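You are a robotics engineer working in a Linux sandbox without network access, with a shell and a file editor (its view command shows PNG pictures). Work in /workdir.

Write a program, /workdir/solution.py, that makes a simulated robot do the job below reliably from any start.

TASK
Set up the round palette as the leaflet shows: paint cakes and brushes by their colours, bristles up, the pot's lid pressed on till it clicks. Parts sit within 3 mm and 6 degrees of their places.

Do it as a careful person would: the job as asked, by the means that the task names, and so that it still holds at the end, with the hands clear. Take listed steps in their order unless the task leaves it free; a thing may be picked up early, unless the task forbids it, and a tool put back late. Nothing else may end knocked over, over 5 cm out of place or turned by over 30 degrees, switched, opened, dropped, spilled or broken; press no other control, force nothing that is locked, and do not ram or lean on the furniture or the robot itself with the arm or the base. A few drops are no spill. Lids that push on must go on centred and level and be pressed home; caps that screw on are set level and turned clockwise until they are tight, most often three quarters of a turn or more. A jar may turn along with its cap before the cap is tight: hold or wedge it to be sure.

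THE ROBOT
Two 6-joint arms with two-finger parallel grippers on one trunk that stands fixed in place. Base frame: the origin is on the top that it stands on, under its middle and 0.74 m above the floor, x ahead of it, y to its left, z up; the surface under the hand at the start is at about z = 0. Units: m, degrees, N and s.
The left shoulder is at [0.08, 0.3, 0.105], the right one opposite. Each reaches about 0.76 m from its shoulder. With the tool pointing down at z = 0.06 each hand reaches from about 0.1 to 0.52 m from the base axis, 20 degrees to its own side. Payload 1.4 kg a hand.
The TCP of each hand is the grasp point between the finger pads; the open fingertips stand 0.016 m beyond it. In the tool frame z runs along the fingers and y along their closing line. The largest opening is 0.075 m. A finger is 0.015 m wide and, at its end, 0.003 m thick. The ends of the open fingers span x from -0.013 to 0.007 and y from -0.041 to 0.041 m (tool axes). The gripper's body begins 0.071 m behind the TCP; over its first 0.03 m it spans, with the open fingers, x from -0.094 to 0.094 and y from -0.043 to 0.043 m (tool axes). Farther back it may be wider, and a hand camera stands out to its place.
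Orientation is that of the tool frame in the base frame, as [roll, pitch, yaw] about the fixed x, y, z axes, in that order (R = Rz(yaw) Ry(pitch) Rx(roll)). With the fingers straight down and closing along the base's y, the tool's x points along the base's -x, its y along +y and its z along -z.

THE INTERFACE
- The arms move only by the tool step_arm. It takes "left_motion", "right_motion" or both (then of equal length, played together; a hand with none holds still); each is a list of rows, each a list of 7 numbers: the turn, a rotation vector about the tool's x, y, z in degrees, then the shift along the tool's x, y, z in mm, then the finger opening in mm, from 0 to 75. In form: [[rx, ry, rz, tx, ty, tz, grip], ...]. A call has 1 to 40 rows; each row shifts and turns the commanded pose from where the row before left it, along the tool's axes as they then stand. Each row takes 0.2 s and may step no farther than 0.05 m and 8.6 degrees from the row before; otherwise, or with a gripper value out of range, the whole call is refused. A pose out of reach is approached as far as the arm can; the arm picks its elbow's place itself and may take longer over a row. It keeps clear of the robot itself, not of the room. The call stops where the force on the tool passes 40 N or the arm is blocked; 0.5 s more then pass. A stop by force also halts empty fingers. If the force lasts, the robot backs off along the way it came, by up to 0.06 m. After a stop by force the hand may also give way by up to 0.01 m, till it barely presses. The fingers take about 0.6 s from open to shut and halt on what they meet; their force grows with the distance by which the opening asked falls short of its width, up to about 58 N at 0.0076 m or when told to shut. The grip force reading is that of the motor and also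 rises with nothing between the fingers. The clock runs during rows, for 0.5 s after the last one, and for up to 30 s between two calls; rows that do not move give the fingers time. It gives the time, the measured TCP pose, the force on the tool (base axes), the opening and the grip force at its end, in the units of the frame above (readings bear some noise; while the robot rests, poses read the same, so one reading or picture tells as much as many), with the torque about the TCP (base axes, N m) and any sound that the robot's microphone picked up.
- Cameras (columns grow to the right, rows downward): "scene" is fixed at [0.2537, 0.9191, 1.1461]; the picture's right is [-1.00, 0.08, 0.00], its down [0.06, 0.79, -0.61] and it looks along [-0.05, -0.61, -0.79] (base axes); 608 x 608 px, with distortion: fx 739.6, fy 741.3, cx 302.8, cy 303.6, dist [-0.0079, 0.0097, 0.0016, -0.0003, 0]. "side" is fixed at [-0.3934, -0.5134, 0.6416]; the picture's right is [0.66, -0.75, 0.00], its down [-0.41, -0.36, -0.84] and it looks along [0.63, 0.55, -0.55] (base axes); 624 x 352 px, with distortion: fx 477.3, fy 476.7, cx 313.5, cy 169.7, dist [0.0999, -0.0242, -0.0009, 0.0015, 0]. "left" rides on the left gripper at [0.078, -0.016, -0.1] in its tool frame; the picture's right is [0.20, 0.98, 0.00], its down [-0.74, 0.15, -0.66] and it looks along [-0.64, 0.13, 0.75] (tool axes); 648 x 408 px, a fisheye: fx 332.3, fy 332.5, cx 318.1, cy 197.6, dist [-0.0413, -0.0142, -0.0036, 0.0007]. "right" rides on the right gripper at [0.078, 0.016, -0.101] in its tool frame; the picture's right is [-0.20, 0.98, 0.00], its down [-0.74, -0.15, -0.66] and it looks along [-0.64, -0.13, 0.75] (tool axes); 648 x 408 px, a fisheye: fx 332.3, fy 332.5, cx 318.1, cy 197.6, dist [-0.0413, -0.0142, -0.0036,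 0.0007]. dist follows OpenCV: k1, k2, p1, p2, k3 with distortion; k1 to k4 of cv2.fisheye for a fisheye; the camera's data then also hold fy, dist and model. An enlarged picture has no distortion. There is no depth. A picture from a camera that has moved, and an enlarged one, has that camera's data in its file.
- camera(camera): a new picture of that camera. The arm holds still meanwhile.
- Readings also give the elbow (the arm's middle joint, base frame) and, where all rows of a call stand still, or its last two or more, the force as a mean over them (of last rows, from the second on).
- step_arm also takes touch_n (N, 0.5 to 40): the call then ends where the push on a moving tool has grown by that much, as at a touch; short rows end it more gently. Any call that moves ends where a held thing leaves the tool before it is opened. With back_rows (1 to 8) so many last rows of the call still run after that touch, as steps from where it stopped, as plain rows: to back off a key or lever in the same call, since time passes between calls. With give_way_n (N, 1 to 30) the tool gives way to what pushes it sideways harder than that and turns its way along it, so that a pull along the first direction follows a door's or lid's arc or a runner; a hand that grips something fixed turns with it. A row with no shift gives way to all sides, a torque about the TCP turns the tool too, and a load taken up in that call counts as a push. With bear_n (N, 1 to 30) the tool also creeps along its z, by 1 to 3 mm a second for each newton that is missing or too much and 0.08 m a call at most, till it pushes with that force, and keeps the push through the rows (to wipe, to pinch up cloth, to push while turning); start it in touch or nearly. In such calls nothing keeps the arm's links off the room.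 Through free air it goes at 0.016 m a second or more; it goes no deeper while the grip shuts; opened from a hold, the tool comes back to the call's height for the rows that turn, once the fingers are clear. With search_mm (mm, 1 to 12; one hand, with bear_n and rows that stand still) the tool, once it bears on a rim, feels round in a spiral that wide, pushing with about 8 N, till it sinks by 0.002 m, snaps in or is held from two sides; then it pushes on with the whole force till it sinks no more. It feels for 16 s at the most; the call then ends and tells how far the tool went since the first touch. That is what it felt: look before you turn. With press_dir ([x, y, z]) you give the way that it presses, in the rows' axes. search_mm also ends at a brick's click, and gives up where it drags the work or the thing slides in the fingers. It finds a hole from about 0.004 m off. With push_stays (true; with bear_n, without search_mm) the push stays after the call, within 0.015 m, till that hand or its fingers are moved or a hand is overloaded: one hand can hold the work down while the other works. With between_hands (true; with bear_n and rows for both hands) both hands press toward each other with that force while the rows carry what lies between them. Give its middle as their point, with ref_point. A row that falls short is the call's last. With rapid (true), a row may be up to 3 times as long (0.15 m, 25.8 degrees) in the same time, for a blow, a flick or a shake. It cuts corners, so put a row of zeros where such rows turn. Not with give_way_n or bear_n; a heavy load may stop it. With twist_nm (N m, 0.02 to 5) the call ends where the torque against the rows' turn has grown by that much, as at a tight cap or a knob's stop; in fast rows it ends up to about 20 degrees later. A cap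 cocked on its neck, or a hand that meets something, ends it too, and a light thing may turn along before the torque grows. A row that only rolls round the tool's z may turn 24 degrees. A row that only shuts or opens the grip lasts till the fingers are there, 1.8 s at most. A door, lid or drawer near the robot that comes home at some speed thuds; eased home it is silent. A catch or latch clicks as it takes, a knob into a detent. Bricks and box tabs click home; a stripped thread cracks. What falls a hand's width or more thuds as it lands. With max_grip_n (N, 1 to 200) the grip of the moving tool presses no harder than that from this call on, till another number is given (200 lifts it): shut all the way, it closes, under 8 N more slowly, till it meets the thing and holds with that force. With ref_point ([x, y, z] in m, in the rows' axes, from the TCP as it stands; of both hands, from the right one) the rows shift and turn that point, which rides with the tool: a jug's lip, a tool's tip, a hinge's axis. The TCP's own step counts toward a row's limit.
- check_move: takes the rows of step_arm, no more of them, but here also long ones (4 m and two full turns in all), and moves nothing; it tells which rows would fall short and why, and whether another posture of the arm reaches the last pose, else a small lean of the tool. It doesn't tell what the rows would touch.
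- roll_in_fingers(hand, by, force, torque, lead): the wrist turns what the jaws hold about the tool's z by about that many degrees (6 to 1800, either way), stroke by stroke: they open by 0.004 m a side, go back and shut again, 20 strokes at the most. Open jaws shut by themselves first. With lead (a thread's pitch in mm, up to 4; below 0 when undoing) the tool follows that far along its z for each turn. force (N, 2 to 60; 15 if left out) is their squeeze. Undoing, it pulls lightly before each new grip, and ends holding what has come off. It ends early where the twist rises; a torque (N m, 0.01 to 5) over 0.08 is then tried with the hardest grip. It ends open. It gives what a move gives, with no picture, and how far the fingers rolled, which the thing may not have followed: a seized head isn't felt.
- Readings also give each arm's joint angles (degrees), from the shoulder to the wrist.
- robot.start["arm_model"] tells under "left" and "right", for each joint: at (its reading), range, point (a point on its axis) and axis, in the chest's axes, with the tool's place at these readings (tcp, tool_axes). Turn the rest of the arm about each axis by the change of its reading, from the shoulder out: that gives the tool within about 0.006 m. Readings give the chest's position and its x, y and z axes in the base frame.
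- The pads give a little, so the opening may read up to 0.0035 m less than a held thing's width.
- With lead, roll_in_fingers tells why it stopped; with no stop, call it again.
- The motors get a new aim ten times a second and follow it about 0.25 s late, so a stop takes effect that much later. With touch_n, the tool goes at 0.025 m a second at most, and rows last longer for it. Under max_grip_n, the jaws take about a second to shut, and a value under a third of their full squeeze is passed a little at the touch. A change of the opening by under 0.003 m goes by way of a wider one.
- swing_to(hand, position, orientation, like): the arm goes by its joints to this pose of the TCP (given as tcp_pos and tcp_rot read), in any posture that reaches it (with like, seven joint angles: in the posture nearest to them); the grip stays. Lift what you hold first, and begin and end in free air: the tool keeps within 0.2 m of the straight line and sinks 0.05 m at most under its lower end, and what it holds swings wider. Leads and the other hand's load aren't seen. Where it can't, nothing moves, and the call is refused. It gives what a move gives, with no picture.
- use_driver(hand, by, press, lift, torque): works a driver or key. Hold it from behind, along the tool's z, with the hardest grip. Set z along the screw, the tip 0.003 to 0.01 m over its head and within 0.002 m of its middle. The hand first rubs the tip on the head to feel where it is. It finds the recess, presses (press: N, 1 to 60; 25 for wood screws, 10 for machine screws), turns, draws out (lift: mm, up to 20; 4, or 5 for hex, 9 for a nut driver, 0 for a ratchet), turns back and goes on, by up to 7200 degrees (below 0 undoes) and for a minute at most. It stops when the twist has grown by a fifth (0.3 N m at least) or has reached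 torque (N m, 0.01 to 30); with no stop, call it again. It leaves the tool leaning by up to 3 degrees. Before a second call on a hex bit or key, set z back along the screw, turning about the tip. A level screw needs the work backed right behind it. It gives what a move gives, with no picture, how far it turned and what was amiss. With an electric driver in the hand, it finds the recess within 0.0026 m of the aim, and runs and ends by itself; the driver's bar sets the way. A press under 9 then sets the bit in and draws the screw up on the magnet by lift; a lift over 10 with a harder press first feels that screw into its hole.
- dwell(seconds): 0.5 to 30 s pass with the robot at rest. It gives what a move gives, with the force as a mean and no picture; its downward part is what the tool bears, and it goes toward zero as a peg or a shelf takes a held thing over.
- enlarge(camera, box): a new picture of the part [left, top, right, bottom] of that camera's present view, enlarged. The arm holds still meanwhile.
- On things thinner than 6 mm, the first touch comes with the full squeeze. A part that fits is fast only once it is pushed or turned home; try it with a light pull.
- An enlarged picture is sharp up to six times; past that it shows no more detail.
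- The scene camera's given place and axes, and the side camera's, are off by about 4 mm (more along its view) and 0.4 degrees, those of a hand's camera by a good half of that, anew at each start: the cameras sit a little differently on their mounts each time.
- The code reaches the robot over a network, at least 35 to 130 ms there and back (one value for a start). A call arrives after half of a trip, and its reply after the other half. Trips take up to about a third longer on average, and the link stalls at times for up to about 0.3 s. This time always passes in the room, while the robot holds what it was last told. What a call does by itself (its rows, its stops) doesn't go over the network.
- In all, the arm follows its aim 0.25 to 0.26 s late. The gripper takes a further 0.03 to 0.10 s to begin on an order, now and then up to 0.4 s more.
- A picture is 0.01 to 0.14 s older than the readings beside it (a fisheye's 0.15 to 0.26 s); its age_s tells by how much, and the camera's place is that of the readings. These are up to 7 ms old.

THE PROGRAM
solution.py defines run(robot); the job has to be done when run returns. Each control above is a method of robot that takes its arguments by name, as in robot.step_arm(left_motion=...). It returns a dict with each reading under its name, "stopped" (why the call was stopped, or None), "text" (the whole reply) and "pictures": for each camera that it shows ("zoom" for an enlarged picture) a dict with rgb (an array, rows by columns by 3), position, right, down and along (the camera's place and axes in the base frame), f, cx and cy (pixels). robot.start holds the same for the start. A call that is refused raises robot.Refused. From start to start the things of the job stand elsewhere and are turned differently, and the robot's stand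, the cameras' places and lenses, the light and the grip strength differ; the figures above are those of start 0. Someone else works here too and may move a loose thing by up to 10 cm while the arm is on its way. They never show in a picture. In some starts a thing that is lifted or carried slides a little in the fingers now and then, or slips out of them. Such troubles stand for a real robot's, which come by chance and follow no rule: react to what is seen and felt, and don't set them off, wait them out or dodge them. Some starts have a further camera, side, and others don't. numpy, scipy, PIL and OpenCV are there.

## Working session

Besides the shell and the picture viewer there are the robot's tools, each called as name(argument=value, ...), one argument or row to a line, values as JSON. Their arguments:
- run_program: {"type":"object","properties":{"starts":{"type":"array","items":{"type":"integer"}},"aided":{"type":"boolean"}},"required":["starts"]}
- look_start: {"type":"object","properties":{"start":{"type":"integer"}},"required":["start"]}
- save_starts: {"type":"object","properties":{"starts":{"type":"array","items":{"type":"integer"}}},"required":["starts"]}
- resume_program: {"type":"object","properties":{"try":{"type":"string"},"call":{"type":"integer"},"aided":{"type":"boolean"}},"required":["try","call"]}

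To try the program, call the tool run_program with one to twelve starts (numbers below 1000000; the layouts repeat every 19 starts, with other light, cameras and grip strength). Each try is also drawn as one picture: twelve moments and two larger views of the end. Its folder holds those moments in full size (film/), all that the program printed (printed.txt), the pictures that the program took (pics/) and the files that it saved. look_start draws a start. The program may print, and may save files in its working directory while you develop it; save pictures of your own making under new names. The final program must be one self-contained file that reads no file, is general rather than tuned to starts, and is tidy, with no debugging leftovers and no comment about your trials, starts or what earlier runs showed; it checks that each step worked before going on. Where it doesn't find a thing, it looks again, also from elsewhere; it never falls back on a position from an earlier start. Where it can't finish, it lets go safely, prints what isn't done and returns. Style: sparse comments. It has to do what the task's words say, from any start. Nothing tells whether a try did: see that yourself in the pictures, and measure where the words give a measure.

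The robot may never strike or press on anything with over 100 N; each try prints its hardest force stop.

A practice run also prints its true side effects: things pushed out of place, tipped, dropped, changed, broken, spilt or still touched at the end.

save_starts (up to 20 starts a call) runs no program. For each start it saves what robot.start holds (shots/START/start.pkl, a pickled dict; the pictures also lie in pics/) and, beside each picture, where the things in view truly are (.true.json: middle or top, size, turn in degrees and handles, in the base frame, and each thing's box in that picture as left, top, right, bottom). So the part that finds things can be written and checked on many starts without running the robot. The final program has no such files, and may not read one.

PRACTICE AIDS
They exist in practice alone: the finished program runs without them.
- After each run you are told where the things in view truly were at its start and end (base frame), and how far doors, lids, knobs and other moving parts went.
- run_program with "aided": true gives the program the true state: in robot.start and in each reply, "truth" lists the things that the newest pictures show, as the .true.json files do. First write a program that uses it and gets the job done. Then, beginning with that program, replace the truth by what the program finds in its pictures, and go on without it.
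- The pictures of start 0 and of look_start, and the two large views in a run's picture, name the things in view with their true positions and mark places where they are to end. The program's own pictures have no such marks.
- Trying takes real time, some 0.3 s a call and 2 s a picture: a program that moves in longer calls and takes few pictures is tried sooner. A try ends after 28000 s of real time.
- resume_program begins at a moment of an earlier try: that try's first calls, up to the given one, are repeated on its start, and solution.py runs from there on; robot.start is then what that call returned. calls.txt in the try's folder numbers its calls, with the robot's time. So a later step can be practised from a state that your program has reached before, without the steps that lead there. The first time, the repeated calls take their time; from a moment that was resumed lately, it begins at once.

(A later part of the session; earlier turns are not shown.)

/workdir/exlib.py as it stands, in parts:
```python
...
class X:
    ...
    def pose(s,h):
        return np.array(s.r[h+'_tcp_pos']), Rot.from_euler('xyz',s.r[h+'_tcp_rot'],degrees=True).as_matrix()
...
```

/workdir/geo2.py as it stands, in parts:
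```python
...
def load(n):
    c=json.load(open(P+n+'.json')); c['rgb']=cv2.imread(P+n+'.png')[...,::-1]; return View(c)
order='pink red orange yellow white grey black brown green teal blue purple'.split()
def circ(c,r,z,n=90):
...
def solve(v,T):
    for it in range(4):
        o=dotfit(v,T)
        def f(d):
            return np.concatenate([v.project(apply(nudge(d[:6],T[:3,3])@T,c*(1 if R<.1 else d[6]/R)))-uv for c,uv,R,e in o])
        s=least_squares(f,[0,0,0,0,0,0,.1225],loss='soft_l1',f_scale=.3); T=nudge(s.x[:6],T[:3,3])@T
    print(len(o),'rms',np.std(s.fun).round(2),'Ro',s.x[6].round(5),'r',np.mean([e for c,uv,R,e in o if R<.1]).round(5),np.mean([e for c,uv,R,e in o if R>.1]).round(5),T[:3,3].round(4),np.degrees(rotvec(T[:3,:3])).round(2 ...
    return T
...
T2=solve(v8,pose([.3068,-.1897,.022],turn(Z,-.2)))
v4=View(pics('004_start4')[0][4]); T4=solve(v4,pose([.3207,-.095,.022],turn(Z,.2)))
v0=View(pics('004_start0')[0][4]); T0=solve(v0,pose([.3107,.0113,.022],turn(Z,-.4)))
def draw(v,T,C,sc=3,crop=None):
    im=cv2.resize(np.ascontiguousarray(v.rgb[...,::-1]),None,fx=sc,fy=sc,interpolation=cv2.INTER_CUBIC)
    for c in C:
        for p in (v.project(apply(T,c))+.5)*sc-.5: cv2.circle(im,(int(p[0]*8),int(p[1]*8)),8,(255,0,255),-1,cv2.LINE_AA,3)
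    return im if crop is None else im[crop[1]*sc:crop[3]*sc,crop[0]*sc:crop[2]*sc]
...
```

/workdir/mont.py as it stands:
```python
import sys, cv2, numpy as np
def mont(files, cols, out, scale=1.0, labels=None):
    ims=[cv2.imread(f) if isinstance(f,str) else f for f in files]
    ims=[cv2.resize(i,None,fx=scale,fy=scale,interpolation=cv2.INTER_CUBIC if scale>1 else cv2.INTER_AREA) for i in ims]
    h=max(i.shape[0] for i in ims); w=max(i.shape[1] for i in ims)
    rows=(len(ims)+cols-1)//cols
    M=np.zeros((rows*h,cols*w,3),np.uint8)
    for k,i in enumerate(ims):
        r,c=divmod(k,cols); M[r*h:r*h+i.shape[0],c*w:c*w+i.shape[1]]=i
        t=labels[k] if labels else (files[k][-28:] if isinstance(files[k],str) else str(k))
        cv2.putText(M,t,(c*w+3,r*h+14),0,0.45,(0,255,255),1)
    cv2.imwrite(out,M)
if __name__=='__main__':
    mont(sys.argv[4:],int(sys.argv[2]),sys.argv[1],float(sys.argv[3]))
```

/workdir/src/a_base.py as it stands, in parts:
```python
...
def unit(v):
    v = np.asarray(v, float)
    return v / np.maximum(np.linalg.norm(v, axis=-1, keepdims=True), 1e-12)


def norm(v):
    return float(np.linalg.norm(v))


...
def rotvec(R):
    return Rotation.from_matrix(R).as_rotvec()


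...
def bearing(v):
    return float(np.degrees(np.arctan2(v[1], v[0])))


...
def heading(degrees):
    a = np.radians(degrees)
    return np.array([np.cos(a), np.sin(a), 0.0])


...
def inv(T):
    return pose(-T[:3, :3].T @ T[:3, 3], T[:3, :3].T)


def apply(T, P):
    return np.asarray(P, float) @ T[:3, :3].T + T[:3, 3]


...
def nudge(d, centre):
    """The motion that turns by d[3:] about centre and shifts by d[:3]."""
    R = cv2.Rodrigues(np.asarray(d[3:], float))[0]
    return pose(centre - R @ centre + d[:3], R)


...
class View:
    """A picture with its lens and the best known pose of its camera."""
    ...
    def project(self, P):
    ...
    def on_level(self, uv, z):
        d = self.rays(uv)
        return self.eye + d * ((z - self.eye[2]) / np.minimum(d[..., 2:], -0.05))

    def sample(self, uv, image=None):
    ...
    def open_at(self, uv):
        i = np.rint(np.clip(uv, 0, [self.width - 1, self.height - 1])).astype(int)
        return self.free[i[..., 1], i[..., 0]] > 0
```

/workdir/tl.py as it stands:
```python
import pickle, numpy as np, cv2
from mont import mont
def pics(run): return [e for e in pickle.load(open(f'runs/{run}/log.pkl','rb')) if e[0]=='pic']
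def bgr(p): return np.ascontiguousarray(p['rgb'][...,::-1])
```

View /workdir/v/a.png

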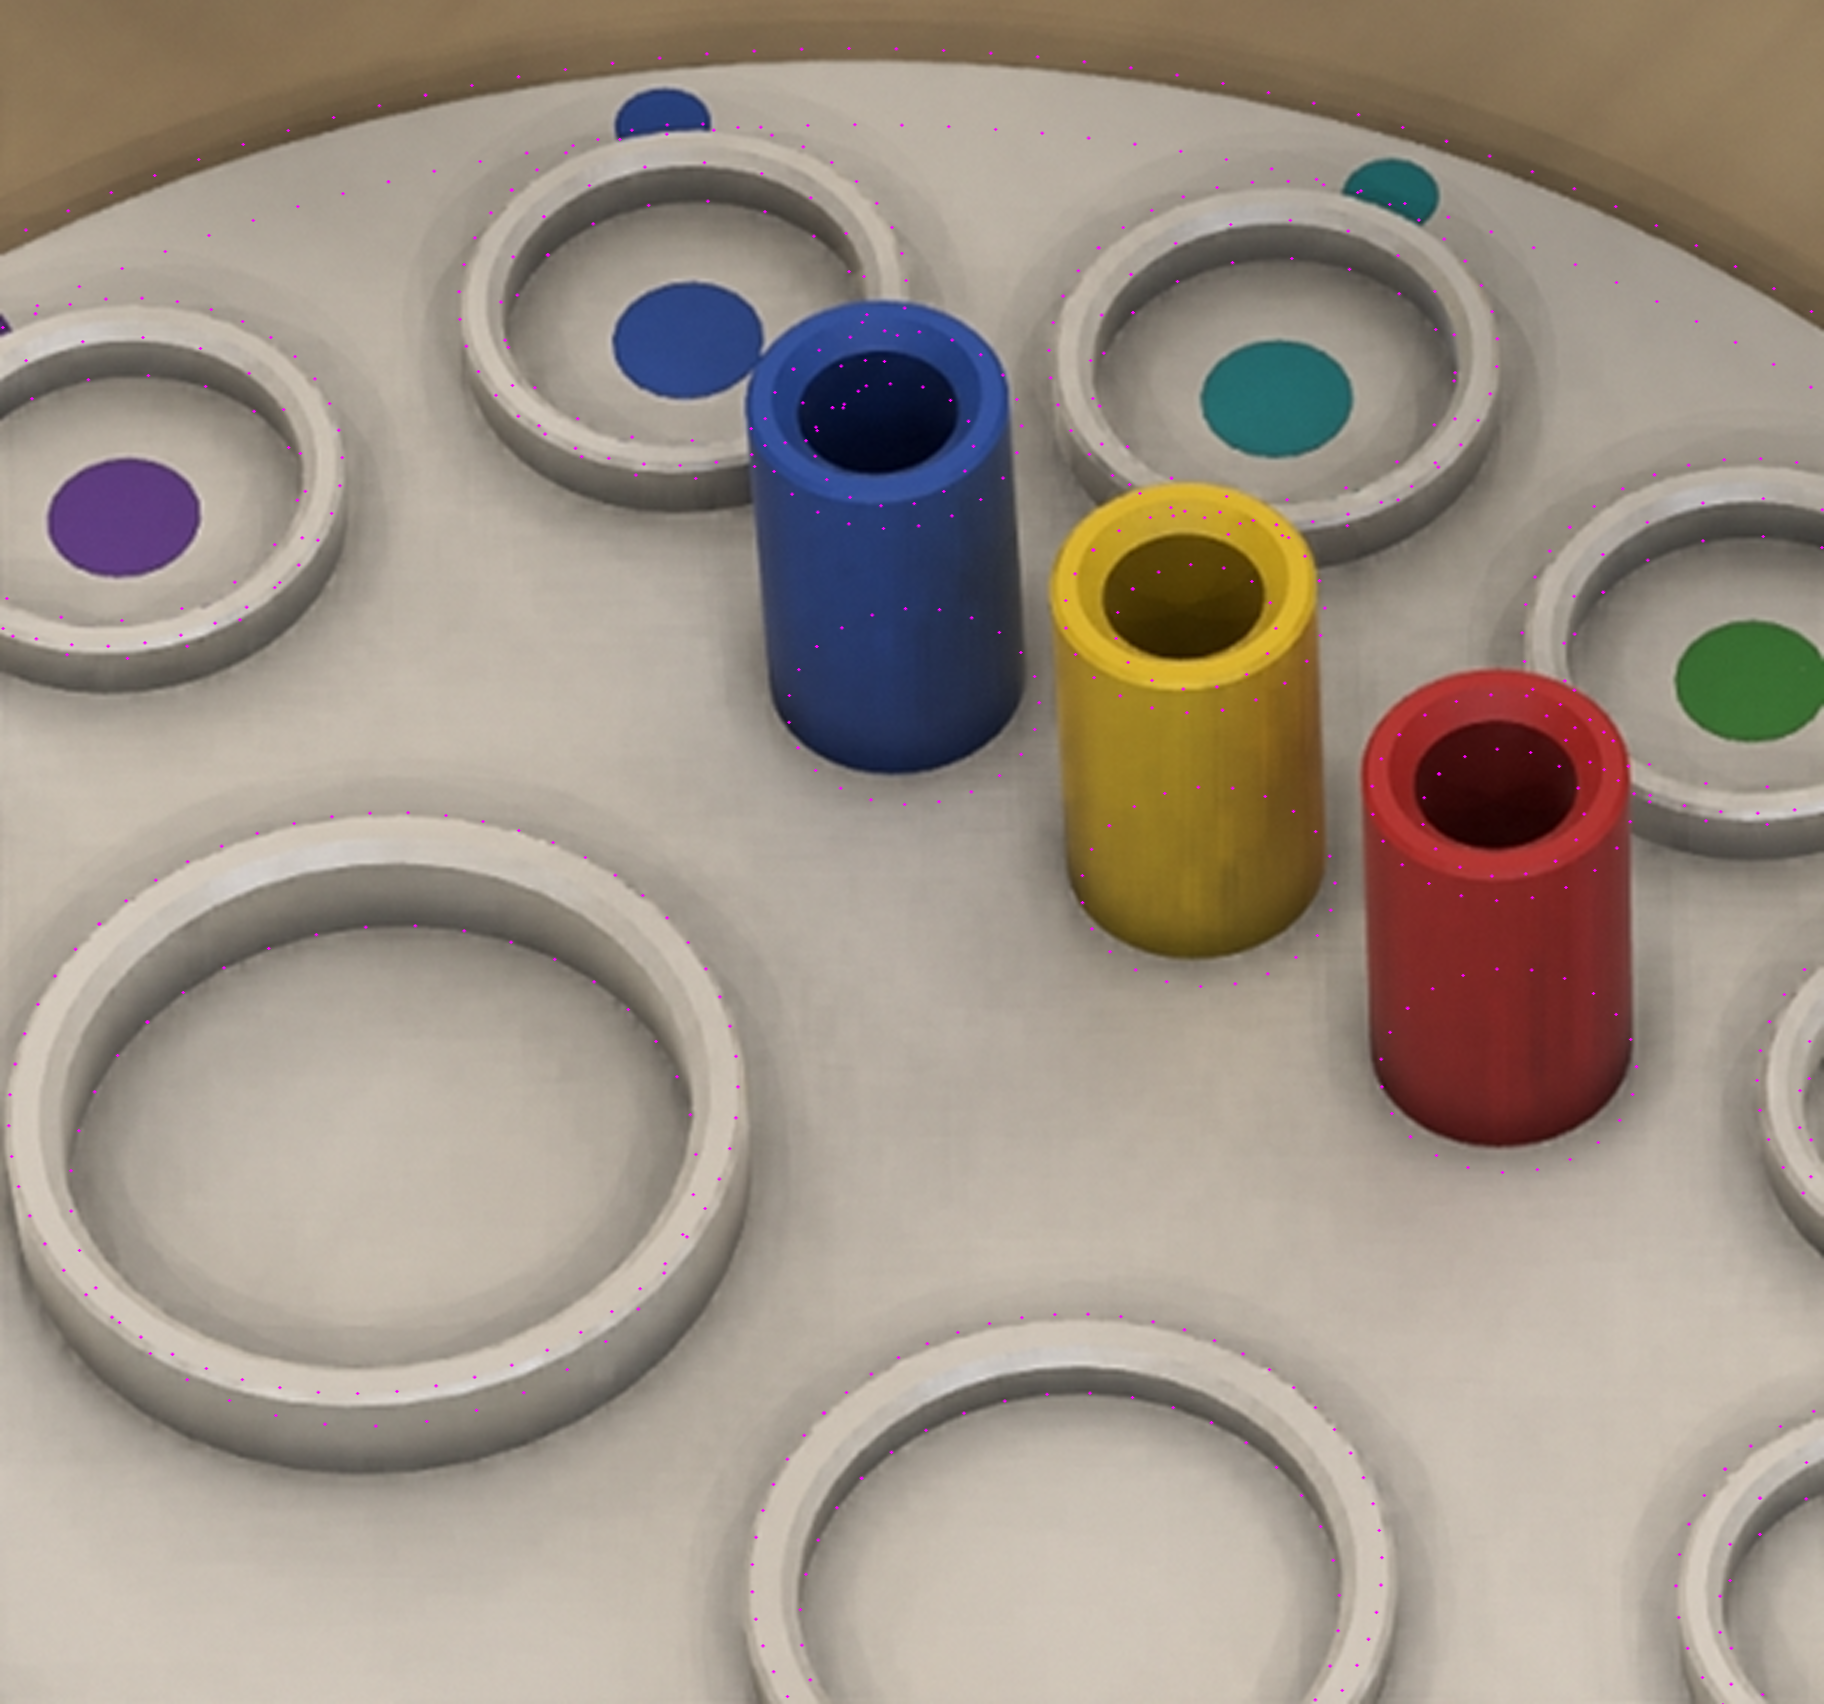

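```bash
cd /workdir; cat > geo3.py <<'E'
exec(open('geo2.py').read().split("C=[]")[0])
VS=[(v9,T2),(v8,T2),(v4,T4),(v0,T0)]
def fitc(name,centres,r,z,arc='all',freec=True,rng=2.5,VS=VS,fixz=False):
    x=np.array([0,0,r,z]); a=np.linspace(0,2*np.pi,60,endpoint=False)
    def pts(x,c,a): return np.c_[c[0]+x[0]+x[2]*np.cos(a),c[1]+x[1]+x[2]*np.sin(a),np.full(len(a),x[3])]
    for it in range(6):
        ob=[]
        for v,T in VS:
            e=apply(inv(T),v.eye)
            for c in centres:
                d=np.cos(a-np.arctan2(e[1]-c[1],e[0]-c[0]))
                aa=a[d>.15] if arc=='near' else a[d<-.15] if arc=='far' else a
                u=v.project(apply(T,pts(x,c,aa))); t=unit(v.project(apply(T,pts(x,c,aa+.01)))-u); n=t[:,::-1]*[1,-1]
                s=np.arange(-rng,rng+.01,.25)*(1.5 if v.f[0]>4000 else 1)
                pr=v.sample(u[:,None]+s[None,:,None]*n[:,None]); g=np.linalg.norm(np.gradient(pr,s,axis=1),axis=-1)
                k=g.argmax(1); ok=(k>0)&(k<len(s)-1)&(g.max(1)>5)&v.open_at(u)
                ob.append((v,T,c,aa[ok],(u+s[k][:,None]*n)[ok],n[ok]))
        f=lambda y: np.concatenate([((v.project(apply(T,pts(y,c,aa)))-u)*n).sum(1) for v,T,c,aa,u,n in ob]+[y[:2]*(0 if freec else 1e7),[(y[3]-z)*(1e7 if fixz else 0)]])
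        s=least_squares(f,x,loss='cauchy',f_scale=.4,x_scale=1e-3); x=s.x
    print('%-16s c=%s r=%.2f z=%.2f n=%d mad=%.2f'%(name,((np.array(centres[0][:2])+x[:2])*1000).round(2),x[2]*1e3,x[3]*1e3,len(s.fun),np.median(abs(s.fun))))
if __name__=='__main__':
    W=[heading(15+30*i)*.098 for i in range(12)]
    fitc('well out top',W,.0187,.0056,freec=False,rng=1.5)
    fitc('well out bot',W,.0187,.0,'near',freec=False,rng=1.5)
    fitc('well in bot',W,.0154,.0,'far',freec=False,rng=1.5)
    fitc('well in top',W,.0154,.0044,'far',freec=False,rng=1.5)
    fitc('dot',W,.0064,0,freec=False)
    fitc('outline far',[(0,0)],.129,0,'far',rng=4)
    fitc('outline near',[(0,0)],.129,-.008,'near',rng=3)
    fitc('outline near t',[(0,0)],.129,0,'near',rng=3)
    for x in (.029,-.003,-.0345):
        fitc('sock out',[(x,-.047)],.0104,.036); fitc('sock in',[(x,-.047)],.0064,.034); fitc('sock bot',[(x,-.047)],.0104,0,'near')
    fitc('pot out',[(.032,.014)],.0295,.01); fitc('pot in bot',[(.032,.014)],.0255,0,'far');fitc('pot in top',[(.032,.014)],.0255,.008,'far');fitc('pot out bot',[(.032,.014)],.0295,0,'near')
    fitc('dish out',[(-.04,.014)],.025,.0055); fitc('dish in bot',[(-.04,.014)],.0215,0,'far');fitc('dish in top',[(-.04,.014)],.0215,.0035,'far');fitc('dish out bot',[(-.04,.014)],.025,0,'near')
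E
python3 geo3.py
```

```text
13 rms 0.04 Ro 0.12237 r 0.00638 0.00412 [ 0.3094 -0.1925  0.0171] [ 0.11  0.35 -0.3 ]
19 rms 0.21 Ro 0.12243 r 0.0064 0.00414 [ 0.3202 -0.0938  0.0197] [-0.03 -0.17  0.04]
13 rms 0.08 Ro 0.1223 r 0.00642 0.0042 [0.3108 0.011  0.0216] [ 0.18 -0.14 -0.36]
well out top     c=[94.66 25.36] r=18.77 z=5.05 n=2201 mad=0.26
well out bot     c=[94.66 25.36] r=18.95 z=-0.14 n=965 mad=0.25
well in bot      c=[94.66 25.36] r=15.84 z=-0.63 n=923 mad=0.24
well in top      c=[94.66 25.36] r=15.52 z=4.58 n=1074 mad=0.25
dot              c=[94.66 25.36] r=6.43 z=-0.08 n=2385 mad=0.24
outline far      c=[ 0.05 -0.08] r=129.66 z=-1.26 n=96 mad=0.18
outline near     c=[-0.79  1.4 ] r=129.18 z=-7.76 n=75 mad=0.43
outline near t   c=[-0.07  0.03] r=129.90 z=-0.79 n=79 mad=0.20
sock out         c=[ 31.15 -49.29] r=9.29 z=33.55 n=160 mad=0.83
sock in          c=[ 30.36 -49.54] r=8.12 z=35.23 n=196 mad=0.57
sock bot         c=[ 31.87 -51.12] r=10.31 z=-3.15 n=61 mad=0.31
sock out         c=[ -0.59 -49.36] r=9.06 z=33.80 n=164 mad=0.69
sock in          c=[ -3.38 -47.37] r=5.27 z=34.82 n=161 mad=0.73
sock bot         c=[ -0.25 -51.8 ] r=10.63 z=-0.07 n=99 mad=0.30
sock out         c=[-33.13 -48.9 ] r=9.58 z=33.88 n=159 mad=0.88
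sock in          c=[-33.11 -49.38] r=8.10 z=35.26 n=196 mad=0.59
sock bot         c=[-32.29 -51.84] r=10.69 z=0.11 n=92 mad=0.32
pot out          c=[31.95 14.04] r=29.85 z=9.08 n=242 mad=0.27
pot in bot       c=[31.88 13.81] r=26.33 z=-1.42 n=106 mad=0.30
pot in top       c=[31.92 13.99] r=25.52 z=8.43 n=111 mad=0.08
pot out bot      c=[31.94 14.04] r=30.08 z=-0.10 n=104 mad=0.25
dish out         c=[-40.03  13.94] r=25.69 z=4.07 n=220 mad=0.28
dish in bot      c=[-40.53  14.89] r=22.59 z=-0.24 n=101 mad=0.26
dish in top      c=[-40.07  13.99] r=21.62 z=3.51 n=109 mad=0.20
dish out bot     c=[-40.68  14.93] r=24.76 z=-0.34 n=82 mad=0.29
```

```bash
cd /workdir; cat > geo4.py <<'E'
exec(open('geo3.py').read().split("if __name__=='__main__'")[0])
for x in (.032,0,-.032):
    fitc('sock out',[(x,-.052)],.0105,.0345,rng=1.5); fitc('sock in',[(x,-.052)],.0065,.033,rng=1.5); fitc('sock bot',[(x,-.052)],.0105,0,'near',rng=1.5)
fitc('outline near',[(0,0)],.13,-.008,'near',rng=1.5,freec=False)
# lid, pot, dish from start 2, in palette frame
def draw2(v,T,C): return draw(v,T,C,1)
def loc(v,uv,z):
    w=View.__new__(View); w.__dict__=dict(v.__dict__); w.T=inv(T2)@v.T; return w.on_level(np.array(uv,float),z)
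for n,uv,zt,spec in (('010_zoom',(296,300),.006,[('lid top out',.0285,.006,'far'),('lid top out',.0285,.006,'near'),('lid bot',.0285,-.008,'near'),('lid hole',.011,-.002,'far'),('lid cham',.016,.006,'all')]),
    ('011_zoom',(217,218),.048,[('pot out',.025,.048,'all'),('pot in',.022,.048,'all'),('pot bot',.025,-.008,'near')]),
    ('012_zoom',(298,312),.010,[('dish out',.021,.010,'far'),('dish in',.018,.010,'far'),('dish bot',.021,-.008,'near')])):
    v=load(n); c=loc(v,uv,zt); print(n,c)
    for nm,r,z,arc in spec: fitc(nm,[c],r,z,arc,rng=7,VS=[(v,T2)],fixz=True)
v=load('013_zoom')
for uv in ((140,262),(458,316)):
    c=loc(v,uv,.007)
    fitc('cake top',[c],.015,.007,'far',rng=6,VS=[(v,T2)],fixz=True);fitc('cake bot',[c],.015,-.008,'near',rng=6,VS=[(v,T2)],fixz=True)
print(inv(T2)@v.T[:,3])
E
python3 geo4.py
```

```text
13 rms 0.04 Ro 0.12237 r 0.00638 0.00412 [ 0.3094 -0.1925  0.0171] [ 0.11  0.35 -0.3 ]
19 rms 0.21 Ro 0.12243 r 0.0064 0.00414 [ 0.3202 -0.0938  0.0197] [-0.03 -0.17  0.04]
13 rms 0.08 Ro 0.1223 r 0.00642 0.0042 [0.3108 0.011  0.0216] [ 0.18 -0.14 -0.36]
sock out         c=[ 31.86 -51.94] r=10.76 z=35.26 n=234 mad=0.26
sock in          c=[ 31.91 -52.01] r=6.54 z=33.73 n=243 mad=0.21
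sock bot         c=[ 31.91 -52.  ] r=10.74 z=-0.16 n=111 mad=0.22
sock out         c=[ -0.19 -51.96] r=10.74 z=35.26 n=239 mad=0.24
sock in          c=[ -0.09 -52.02] r=6.56 z=33.73 n=243 mad=0.22
sock bot         c=[ -0.12 -52.03] r=10.80 z=-0.15 n=111 mad=0.20
sock out         c=[-32.19 -51.94] r=10.74 z=35.30 n=236 mad=0.24
sock in          c=[-32.1  -52.06] r=6.55 z=33.72 n=243 mad=0.24
sock bot         c=[-32.15 -51.99] r=10.78 z=-0.07 n=113 mad=0.21
outline near     c=[0. 0.] r=129.75 z=-9.45 n=82 mad=0.03
010_zoom [ 0.11421281 -0.21760038  0.006     ]
lid top out      c=[ 115.26 -218.45] r=27.69 z=6.00 n=24 mad=0.23
lid top out      c=[ 115.19 -218.41] r=27.73 z=6.00 n=30 mad=0.09
lid bot          c=[ 116.39 -219.89] r=27.89 z=-8.00 n=30 mad=0.07
lid hole         c=[ 112.93 -215.81] r=11.25 z=-2.00 n=29 mad=0.47
lid cham         c=[ 115.67 -218.98] r=15.83 z=6.00 n=51 mad=0.26
011_zoom [0.05697963 0.23234026 0.048     ]
pot out          c=[ 57.31 232.24] r=24.86 z=48.00 n=63 mad=0.05
pot in           c=[ 57.32 232.26] r=21.85 z=48.00 n=63 mad=0.01
pot bot          c=[ 58.49 231.7 ] r=24.78 z=-8.00 n=30 mad=0.05
012_zoom [0.07062142 0.40750647 0.01      ]
dish out         c=[ 71.43 407.4 ] r=20.85 z=10.00 n=25 mad=0.05
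dish in          c=[ 71.46 407.37] r=17.85 z=10.00 n=27 mad=0.03
dish bot         c=[ 70.8  407.65] r=20.23 z=-8.00 n=23 mad=0.43
cake top         c=[-29.92 414.34] r=14.87 z=7.00 n=30 mad=0.03
cake bot         c=[-29.51 414.26] r=14.88 z=-8.00 n=30 mad=0.13
cake top         c=[-109.55  371.45] r=14.64 z=7.00 n=30 mad=0.11
cake bot         c=[-109.23  371.27] r=14.91 z=-8.00 n=30 mad=0.15
[-0.46789596  0.48846103  0.90844453  1.        ]
```

```bash
cd /workdir
cat > src/b_vision.py <<'E'


RING = 'pink red orange yellow white grey black brown green teal blue purple'.split()
TINTS = {
    'pink': (205, 122, 152), 'red': (165, 45, 42), 'orange': (205, 108, 42), 'yellow': (208, 170, 45),
    'white': (212, 212, 208), 'grey': (134, 135, 137), 'black': (44, 44, 46), 'brown': (96, 62, 42),
    'green': (62, 126, 56), 'teal': (46, 132, 132), 'blue': (52, 80, 150), 'purple': (92, 58, 125),
    'dish': (70, 100, 125), 'pot': (135, 178, 160), 'lid': (205, 108, 42),
    'plate': (200, 196, 180), 'board': (168, 142, 100), 'table': (100, 128, 104),
}


def tone(rgb):
    """Two chroma coordinates and log brightness."""
    c = np.asarray(rgb, np.float32) + 10
    total = c.sum(-1)
    return np.stack([(c[..., 0] - c[..., 1]) / total, (c[..., 0] + c[..., 1] - 2 * c[..., 2]) / (1.73 * total),
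                     np.log(total / 3)], -1)


def unlike(tones, name):
    """Distance from a reference colour; shade counts for little."""
    ref = tone(TINTS[name])
    d = tones - ref
    strength = np.hypot(*ref[:2])
    along = ref[:2] / max(strength, 1e-6)
    a = (d[..., 0] * along[0] + d[..., 1] * along[1]) / (0.02 + 0.17 * strength)
    b = (d[..., 1] * along[0] - d[..., 0] * along[1]) / (0.02 + 0.05 * strength)
    return np.sqrt(a * a + b * b + (d[..., 2] / np.where(d[..., 2] < 0, 0.4, 0.25)) ** 2)


def around(n):
    a = np.arange(n) * 2 * np.pi / n
    radial = np.stack([np.cos(a), np.sin(a), np.zeros(n)], 1)
    return radial, np.cross(Z, radial)


class Edges:
    """Points on the edges of a model, with their tangents, outward ways, inner colours and weights."""

    def __init__(self):
        self.parts = []

    def add(self, P, tangent, out, tint, weight):
        if len(P):
            self.parts.append((P, tangent + 0 * P, out + 0 * P, np.full(len(P), tint, object), np.full(len(P), weight)))

    def circle(self, c, r, tint='', n=24, weight=1.0, eye=None, side=0, inward=False):
        radial, tangent = around(n)
        if side:
            keep = radial @ unit((eye - c) * [1, 1, 0]) * side > 0.2
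            radial, tangent = radial[keep], tangent[keep]
        self.add(c + r * radial, tangent, -radial if inward else radial, tint, weight)

    def outline(self, c, r, height, eye, tint='', n=48, weight=1.0, fillet=0.001, ends=(-1, 1)):
        """The silhouette of an upright cylinder with rounded edges that stands on c."""
        radial, tangent = around(n)
        for end in ends:
            P = c + (r - fillet) * radial + Z * (height - fillet if end > 0 else fillet)
            m = unit(np.cross(tangent, P - eye))
            m *= np.sign((m * radial).sum(1))[:, None]
            keep = m[:, 2] * end > 0
            self.add((P + fillet * m)[keep], tangent[keep], m[keep], tint, weight)
        far = norm((eye - c)[:2])
        count = int(height * n / (2 * np.pi * r) * min(1.0, far / norm(eye - c) + 0.1))
        if far > r and count:
            for side in (-1, 1):
                m = heading(bearing(eye - c) + side * np.degrees(np.arccos(r / far)))
                self.add(c + r * m + np.outer((np.arange(count) + 0.5) / count * height, Z), Z, m, tint, weight)

    def placed(self, T):
        P, tangent, out, tint, weight = (np.concatenate(x) for x in zip(*self.parts))
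        return apply(T, P), tangent @ T[:3, :3].T, out @ T[:3, :3].T, tint, weight


def hidden(P, eye, solids, margin=0.0008):
    """Which points lie behind one of the tubes (pose, inner radius, outer radius, height)."""
    out = np.zeros(len(P), bool)
    skip = 0.003 / np.linalg.norm(eye - P, axis=1)
    for T, inner, outer, height in solids:
        A = (P - T[:3, 3]) @ T[:3, :3]
        D = (eye - P) @ T[:3, :3]
        rise = np.where(np.abs(D[:, 2]) < 1e-9, 1e-9, D[:, 2])
        ta, tb = -A[:, 2] / rise, (height - A[:, 2]) / rise
        t0, t1 = np.maximum(np.minimum(ta, tb), skip), np.minimum(np.maximum(ta, tb), 1)
        near = np.clip(-(A[:, :2] * D[:, :2]).sum(1) / ((D[:, :2] ** 2).sum(1) + 1e-12), t0, t1)
        r = [np.linalg.norm(A[:, :2] + t[:, None] * D[:, :2], axis=1) for t in (near, t0, t1)]
        own = (np.linalg.norm(A[:, :2], axis=1) < outer + 2e-4) & (np.linalg.norm(A[:, :2], axis=1) > inner - 2e-4) \
            & (A[:, 2] > -2e-4) & (A[:, 2] < height + 2e-4)
        m = np.where(own, -0.001, margin)
        out |= (t1 > t0) & (r[0] < outer + m) & (np.maximum(r[1], r[2]) > inner - m)
    return out


def edge_strength(view, uv, normal, tint, reach):
    """How much like the expected edge each place along the normals looks."""
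    s = np.arange(-reach - 2.5, reach + 2.6, 0.5)
    line = view.sample(uv[:, None] + s[None, :, None] * normal[:, None]) * view.gain
    slope = np.linalg.norm(line[:, 6:-4] - line[:, 4:-6], axis=-1)
    strength = slope.copy()
    tones = tone(line)
    for name in set(tint) - {''}:
        k = tint == name
        d = unlike(tones[k], name)
        inside, outside = d[:, :-10], d[:, 10:]
        strength[k] *= np.clip(0.3 + 0.7 * (outside - inside), 0.02, 1) / (1 + (inside / 3.0) ** 4)
    return s[5:-5], strength, slope


def edge_samples(view, edges, solids):
    P, tangent, out, tint, weight = edges
    uv = view.project(P)
    t = view.project(P + 1e-4 * tangent) - uv
    normal = unit(t)[:, ::-1] * [1, -1]
    normal *= np.where(((view.project(P + 1e-4 * out) - uv) * normal).sum(1) < 0, -1, 1)[:, None]
    ok = view.open_at(uv) & ((P - view.eye) @ view.T[:3, 2] > 0.01)
    ok[ok] = ~hidden(P[ok], view.eye, solids)
    return P[ok], uv[ok], normal[ok], tint[ok], weight[ok]


def find_edges(view, edges, solids, reach):
    P, uv, normal, tint, weight = edge_samples(view, edges, solids)
    if len(P) == 0:
        return P, uv, normal, weight, 0.0
    s, strength, slope = edge_strength(view, uv, normal, tint, reach)
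    peak = np.zeros_like(strength)
    peak[:, 1:-1] = strength[:, 1:-1] * (slope[:, 1:-1] >= slope[:, :-2]) * (slope[:, 1:-1] > slope[:, 2:])
    k = np.clip((np.sqrt(peak) * np.exp(-0.5 * (s / (0.9 * reach)) ** 2)).argmax(1), 1, len(s) - 2)
    i = np.arange(len(P))
    a, b, c = slope[i, k - 1], slope[i, k], slope[i, k + 1]
    at = s[k] + 0.25 * np.clip((a - c) / np.minimum(a - 2 * b + c, -1e-6), -1, 1)
    found = np.clip((peak[i, k] - 1.5) / 6, 0, 1)
    return P, uv + at[:, None] * normal, normal, weight * found, weight.sum()


class Fit:
    def __init__(self, T, share, count, spread):
        self.T, self.share, self.count, self.spread = T, share, count, spread


def track(views, model, T, sigma, reaches=(8, 5, 3, 2, 2), solids=(), centre=None, axes=np.eye(3), prior=None):
    """Fits a model's pose to the edges in the views.

    sigma is how far it may shift (m) along the axes and turn (degrees) about them from the prior pose.
    """
    prior = T if prior is None else prior
    centre = prior[:3, 3] if centre is None else centre
    sigma = np.r_[sigma[:3], np.radians(sigma[3:])]
    scale = np.kron(np.eye(2), axes) * sigma
    d = np.r_[apply(T @ inv(prior), centre) - centre, rotvec(T[:3, :3] @ prior[:3, :3].T)]
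    x = np.linalg.solve(scale, d)
    share, count, H = 0.0, 0.0, np.eye(6)
    for reach in reaches:
        T = nudge(scale @ x, centre) @ prior
        rows, errors, weights, total = [], [], [], 0.0
        for view in views:
            edges, own = model(apply(inv(T), view.eye))
            blocks = list(solids) + [(T @ s[0],) + s[1:] for s in own]
            P, uv, normal, w, seen = find_edges(view, edges.placed(T), blocks, reach)
            total += seen
            if len(P):
                base = view.project(P)
                pivot = centre + (scale @ x)[:3]
                moved = [view.project(apply(nudge(scale[:, j] * 0.01, pivot), P)) for j in range(6)]
                rows.append(np.stack([((m - base) * normal).sum(1) * 100 for m in moved], 1))
                errors.append(((uv - base) * normal).sum(1))
                weights.append(w)
        if not rows:
            return Fit(T, 0.0, 0.0, scale @ scale.T)
        J, e, w = np.concatenate(rows), np.concatenate(errors), np.concatenate(weights)
        dx = np.zeros(6)
        for width in np.geomspace(reach, max(0.5, reach / 5), 6):
            k = w / (1 + ((e - J @ dx) / width) ** 2) ** 2
            H = J.T @ (J * k[:, None]) + np.eye(6)
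            dx = np.linalg.solve(H, J.T @ (k * e) - x)
        x = x + dx
        count = float((w * (np.abs(e - J @ dx) < 1.0)).sum())
        share = count / max(total, 1e-6)
    return Fit(nudge(scale @ x, centre) @ prior, share, count, scale @ np.linalg.inv(H) @ scale.T)


WELLS = {name: 0.098 * heading(15 + 30 * i) for i, name in enumerate(RING)}
SOCKETS = {'red': np.array([-0.032, -0.052, 0]), 'yellow': np.array([0, -0.052, 0]), 'blue': np.array([0.032, -0.052, 0])}
SEATS = {'pot': np.array([0.032, 0.014, 0]), 'dish': np.array([-0.040, 0.014, 0])}


def palette_model(filled=()):
    def model(eye):
        edges, solids = Edges(), []
        edges.outline(-0.010 * Z, 0.130, 0.010, eye, 'plate', 160, 0.5, 0.0015, (1,))
        for name, c in WELLS.items():
            weight = 0.4 if name == 'white' else 1.0
            if name not in filled:
                edges.circle(c, 0.0064, name, 20, weight)
            edges.circle(c * 0.1224 / 0.098, 0.0042, name, 14, weight)
            solids.append((pose(c), 0.0155, 0.019, 0.006))
        for name, c in SOCKETS.items():
            edges.outline(c, 0.0108, 0.036, eye, name, 28)
            solids.append((pose(c), 0.0, 0.0108, 0.036))
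        solids += [(pose(SEATS['pot']), 0.0255, 0.030, 0.010), (pose(SEATS['dish']), 0.0215, 0.026, 0.005)]
        return edges, solids
    return model
E
cat > cal1.py <<'E'
from tl import *
import sys,time
for f in ('a_base','b_vision'): exec(open(f'src/{f}.py').read())
def marks():
    P=[c for c in WELLS.values()]+[c*.1224/.098 for c in WELLS.values()]+[c+Z*z for z in (.012,.03) for c in SOCKETS.values()]
    return np.array(P),RING*2+list(SOCKETS)*2
def coarse(v,T):
    P,names=marks(); P=apply(T,P)
    tones=tone(v.smooth*v.gain)
    maps={n:cv2.GaussianBlur((np.exp(-.5*(unlike(tones,n)/2)**2)*v.free).astype(np.float32),(0,0),2) for n in RING if n not in('white','grey','black')}
    a=np.radians(np.arange(-9,9.1,.6)); g=np.stack(np.meshgrid(a,a,np.radians(np.arange(-6,6.1,1.5))),-1).reshape(-1,3)@v.T[:3,:3].T
    R=Rotation.from_rotvec(g).as_matrix(); sc=np.zeros(len(g))
    for p,n in zip(P,names):
        if n in maps:
            uv=v.project(R@(p-v.eye)+v.eye); sc+=v.sample(uv,maps[n])*v.open_at(uv)
    k=sc.argmax(); return nudge(np.r_[0,0,0,g[k]],v.eye)@T,sc[k]
def show(v,model,T,solids=(),im=None,sc=1,col=(255,0,255)):
    if im is None: im=cv2.resize(np.ascontiguousarray(v.rgb[...,::-1]),None,fx=sc,fy=sc,interpolation=cv2.INTER_CUBIC)
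    e,own=model(apply(inv(T),v.eye)); P,uv,n,t,w=edge_samples(v,e.placed(T),list(solids)+[(T@s[0],)+s[1:] for s in own])
    for p in (uv+.5)*sc-.5: cv2.circle(im,(int(p[0]*8),int(p[1]*8)),5,col,-1,cv2.LINE_AA,3)
    return im
if __name__=='__main__':
  for run,oy in (('004_start4',-.1),('004_start0',0)):
    out=[];ims=[]
    for e in pics(run):
        if e[3] not in('cal','hyst'): continue
        v=View(e[4]); h=e[1]
        dark=((v.smooth.max(2)<75)&(np.ptp(v.smooth,axis=2)<16)).astype(np.uint8); dark=cv2.morphologyEx(dark,cv2.MORPH_CLOSE,np.ones((9,9),np.uint8))
        n,lab=cv2.connectedComponents(dark); v.free[cv2.dilate((lab==lab[400,320]).astype(np.uint8),np.ones((9,9),np.uint8))>0]=0
        T0=pose([.313,.008+oy,.022])
        T,sc=coarse(v,T0)
        f=track([v],palette_model(),T,[.02]*3+[6]*3,(12,8,5,3,2,2),prior=T0)
        out.append((h,e[3],e[5],v.T,inv(f.T)@v.T,f.share,f.count,f.spread))
        ims.append(show(v,palette_model(),f.T))
    print(run,' '.join('%.2f/%d'%(o[5],o[6]) for o in out))
    pickle.dump(out,open(f'runs/{run}/cal.pkl','wb'))
  mont(ims[::8],3,'v/a.png')
E
time python3 cal1.py
```

```text
004_start4 0.96/366 0.98/364 0.97/360 0.97/355 0.96/364 0.96/365 0.97/347 0.97/333 0.98/330 0.98/332 0.97/324 0.38/132 0.98/332 0.98/327 0.97/259 0.98/454 0.97/444 0.93/337 0.93/333 0.93/400 0.96/342 0.96/453 0.99/394 0.99/392 0.95/457 0.98/440 0.94/296 0.97/423 0.89/317 0.96/398 0.97/374 0.99/463 0.66/209 0.96/404 0.99/371 0.99/368 0.99/371 0.99/372 0.97/373 0.99/369 0.99/377 0.98/361 0.98/357 0.98/352 0.98/346 0.98/353 0.99/366 0.98/332 0.98/360 0.98/383 0.97/376 0.97/386 0.99/421 0.98/439 0.96/316 0.99/341 0.96/363 0.91/272 0.98/414 0.97/422 0.91/243 0.98/377 0.98/448 0.97/361 0.97/371 0.96/395 0.99/325 0.98/372
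004_start0 0.96/385 0.98/387 0.97/382 0.96/379 0.96/385 0.97/384 0.98/383 0.95/347 0.95/333 0.95/342 0.96/341 0.95/336 0.34/126 0.96/332 0.95/347 0.92/362 0.95/393 0.93/410 0.96/336 0.98/479 0.94/393 0.43/158 0.94/421 0.87/269 0.96/453 0.96/419 0.98/435 0.97/337 0.94/393 0.97/379 0.96/412 0.97/325 0.97/428 0.97/459 0.98/350 0.97/363 0.97/359 0.97/358 0.99/370 0.97/366 0.97/360 0.94/337 0.97/360 0.96/355 0.97/366 0.96/351 0.98/307 0.96/345 0.97/376 0.99/332 0.99/397 0.96/326 0.99/454 0.99/415 0.95/396 0.95/355 0.97/345 0.96/398 0.96/372 0.97/433 0.99/448 0.95/383 0.96/330 0.98/363 0.99/371 0.90/290 0.96/398 0.96/403
real	0m28.552s
user	0m27.820s
sys	0m0.865s
```

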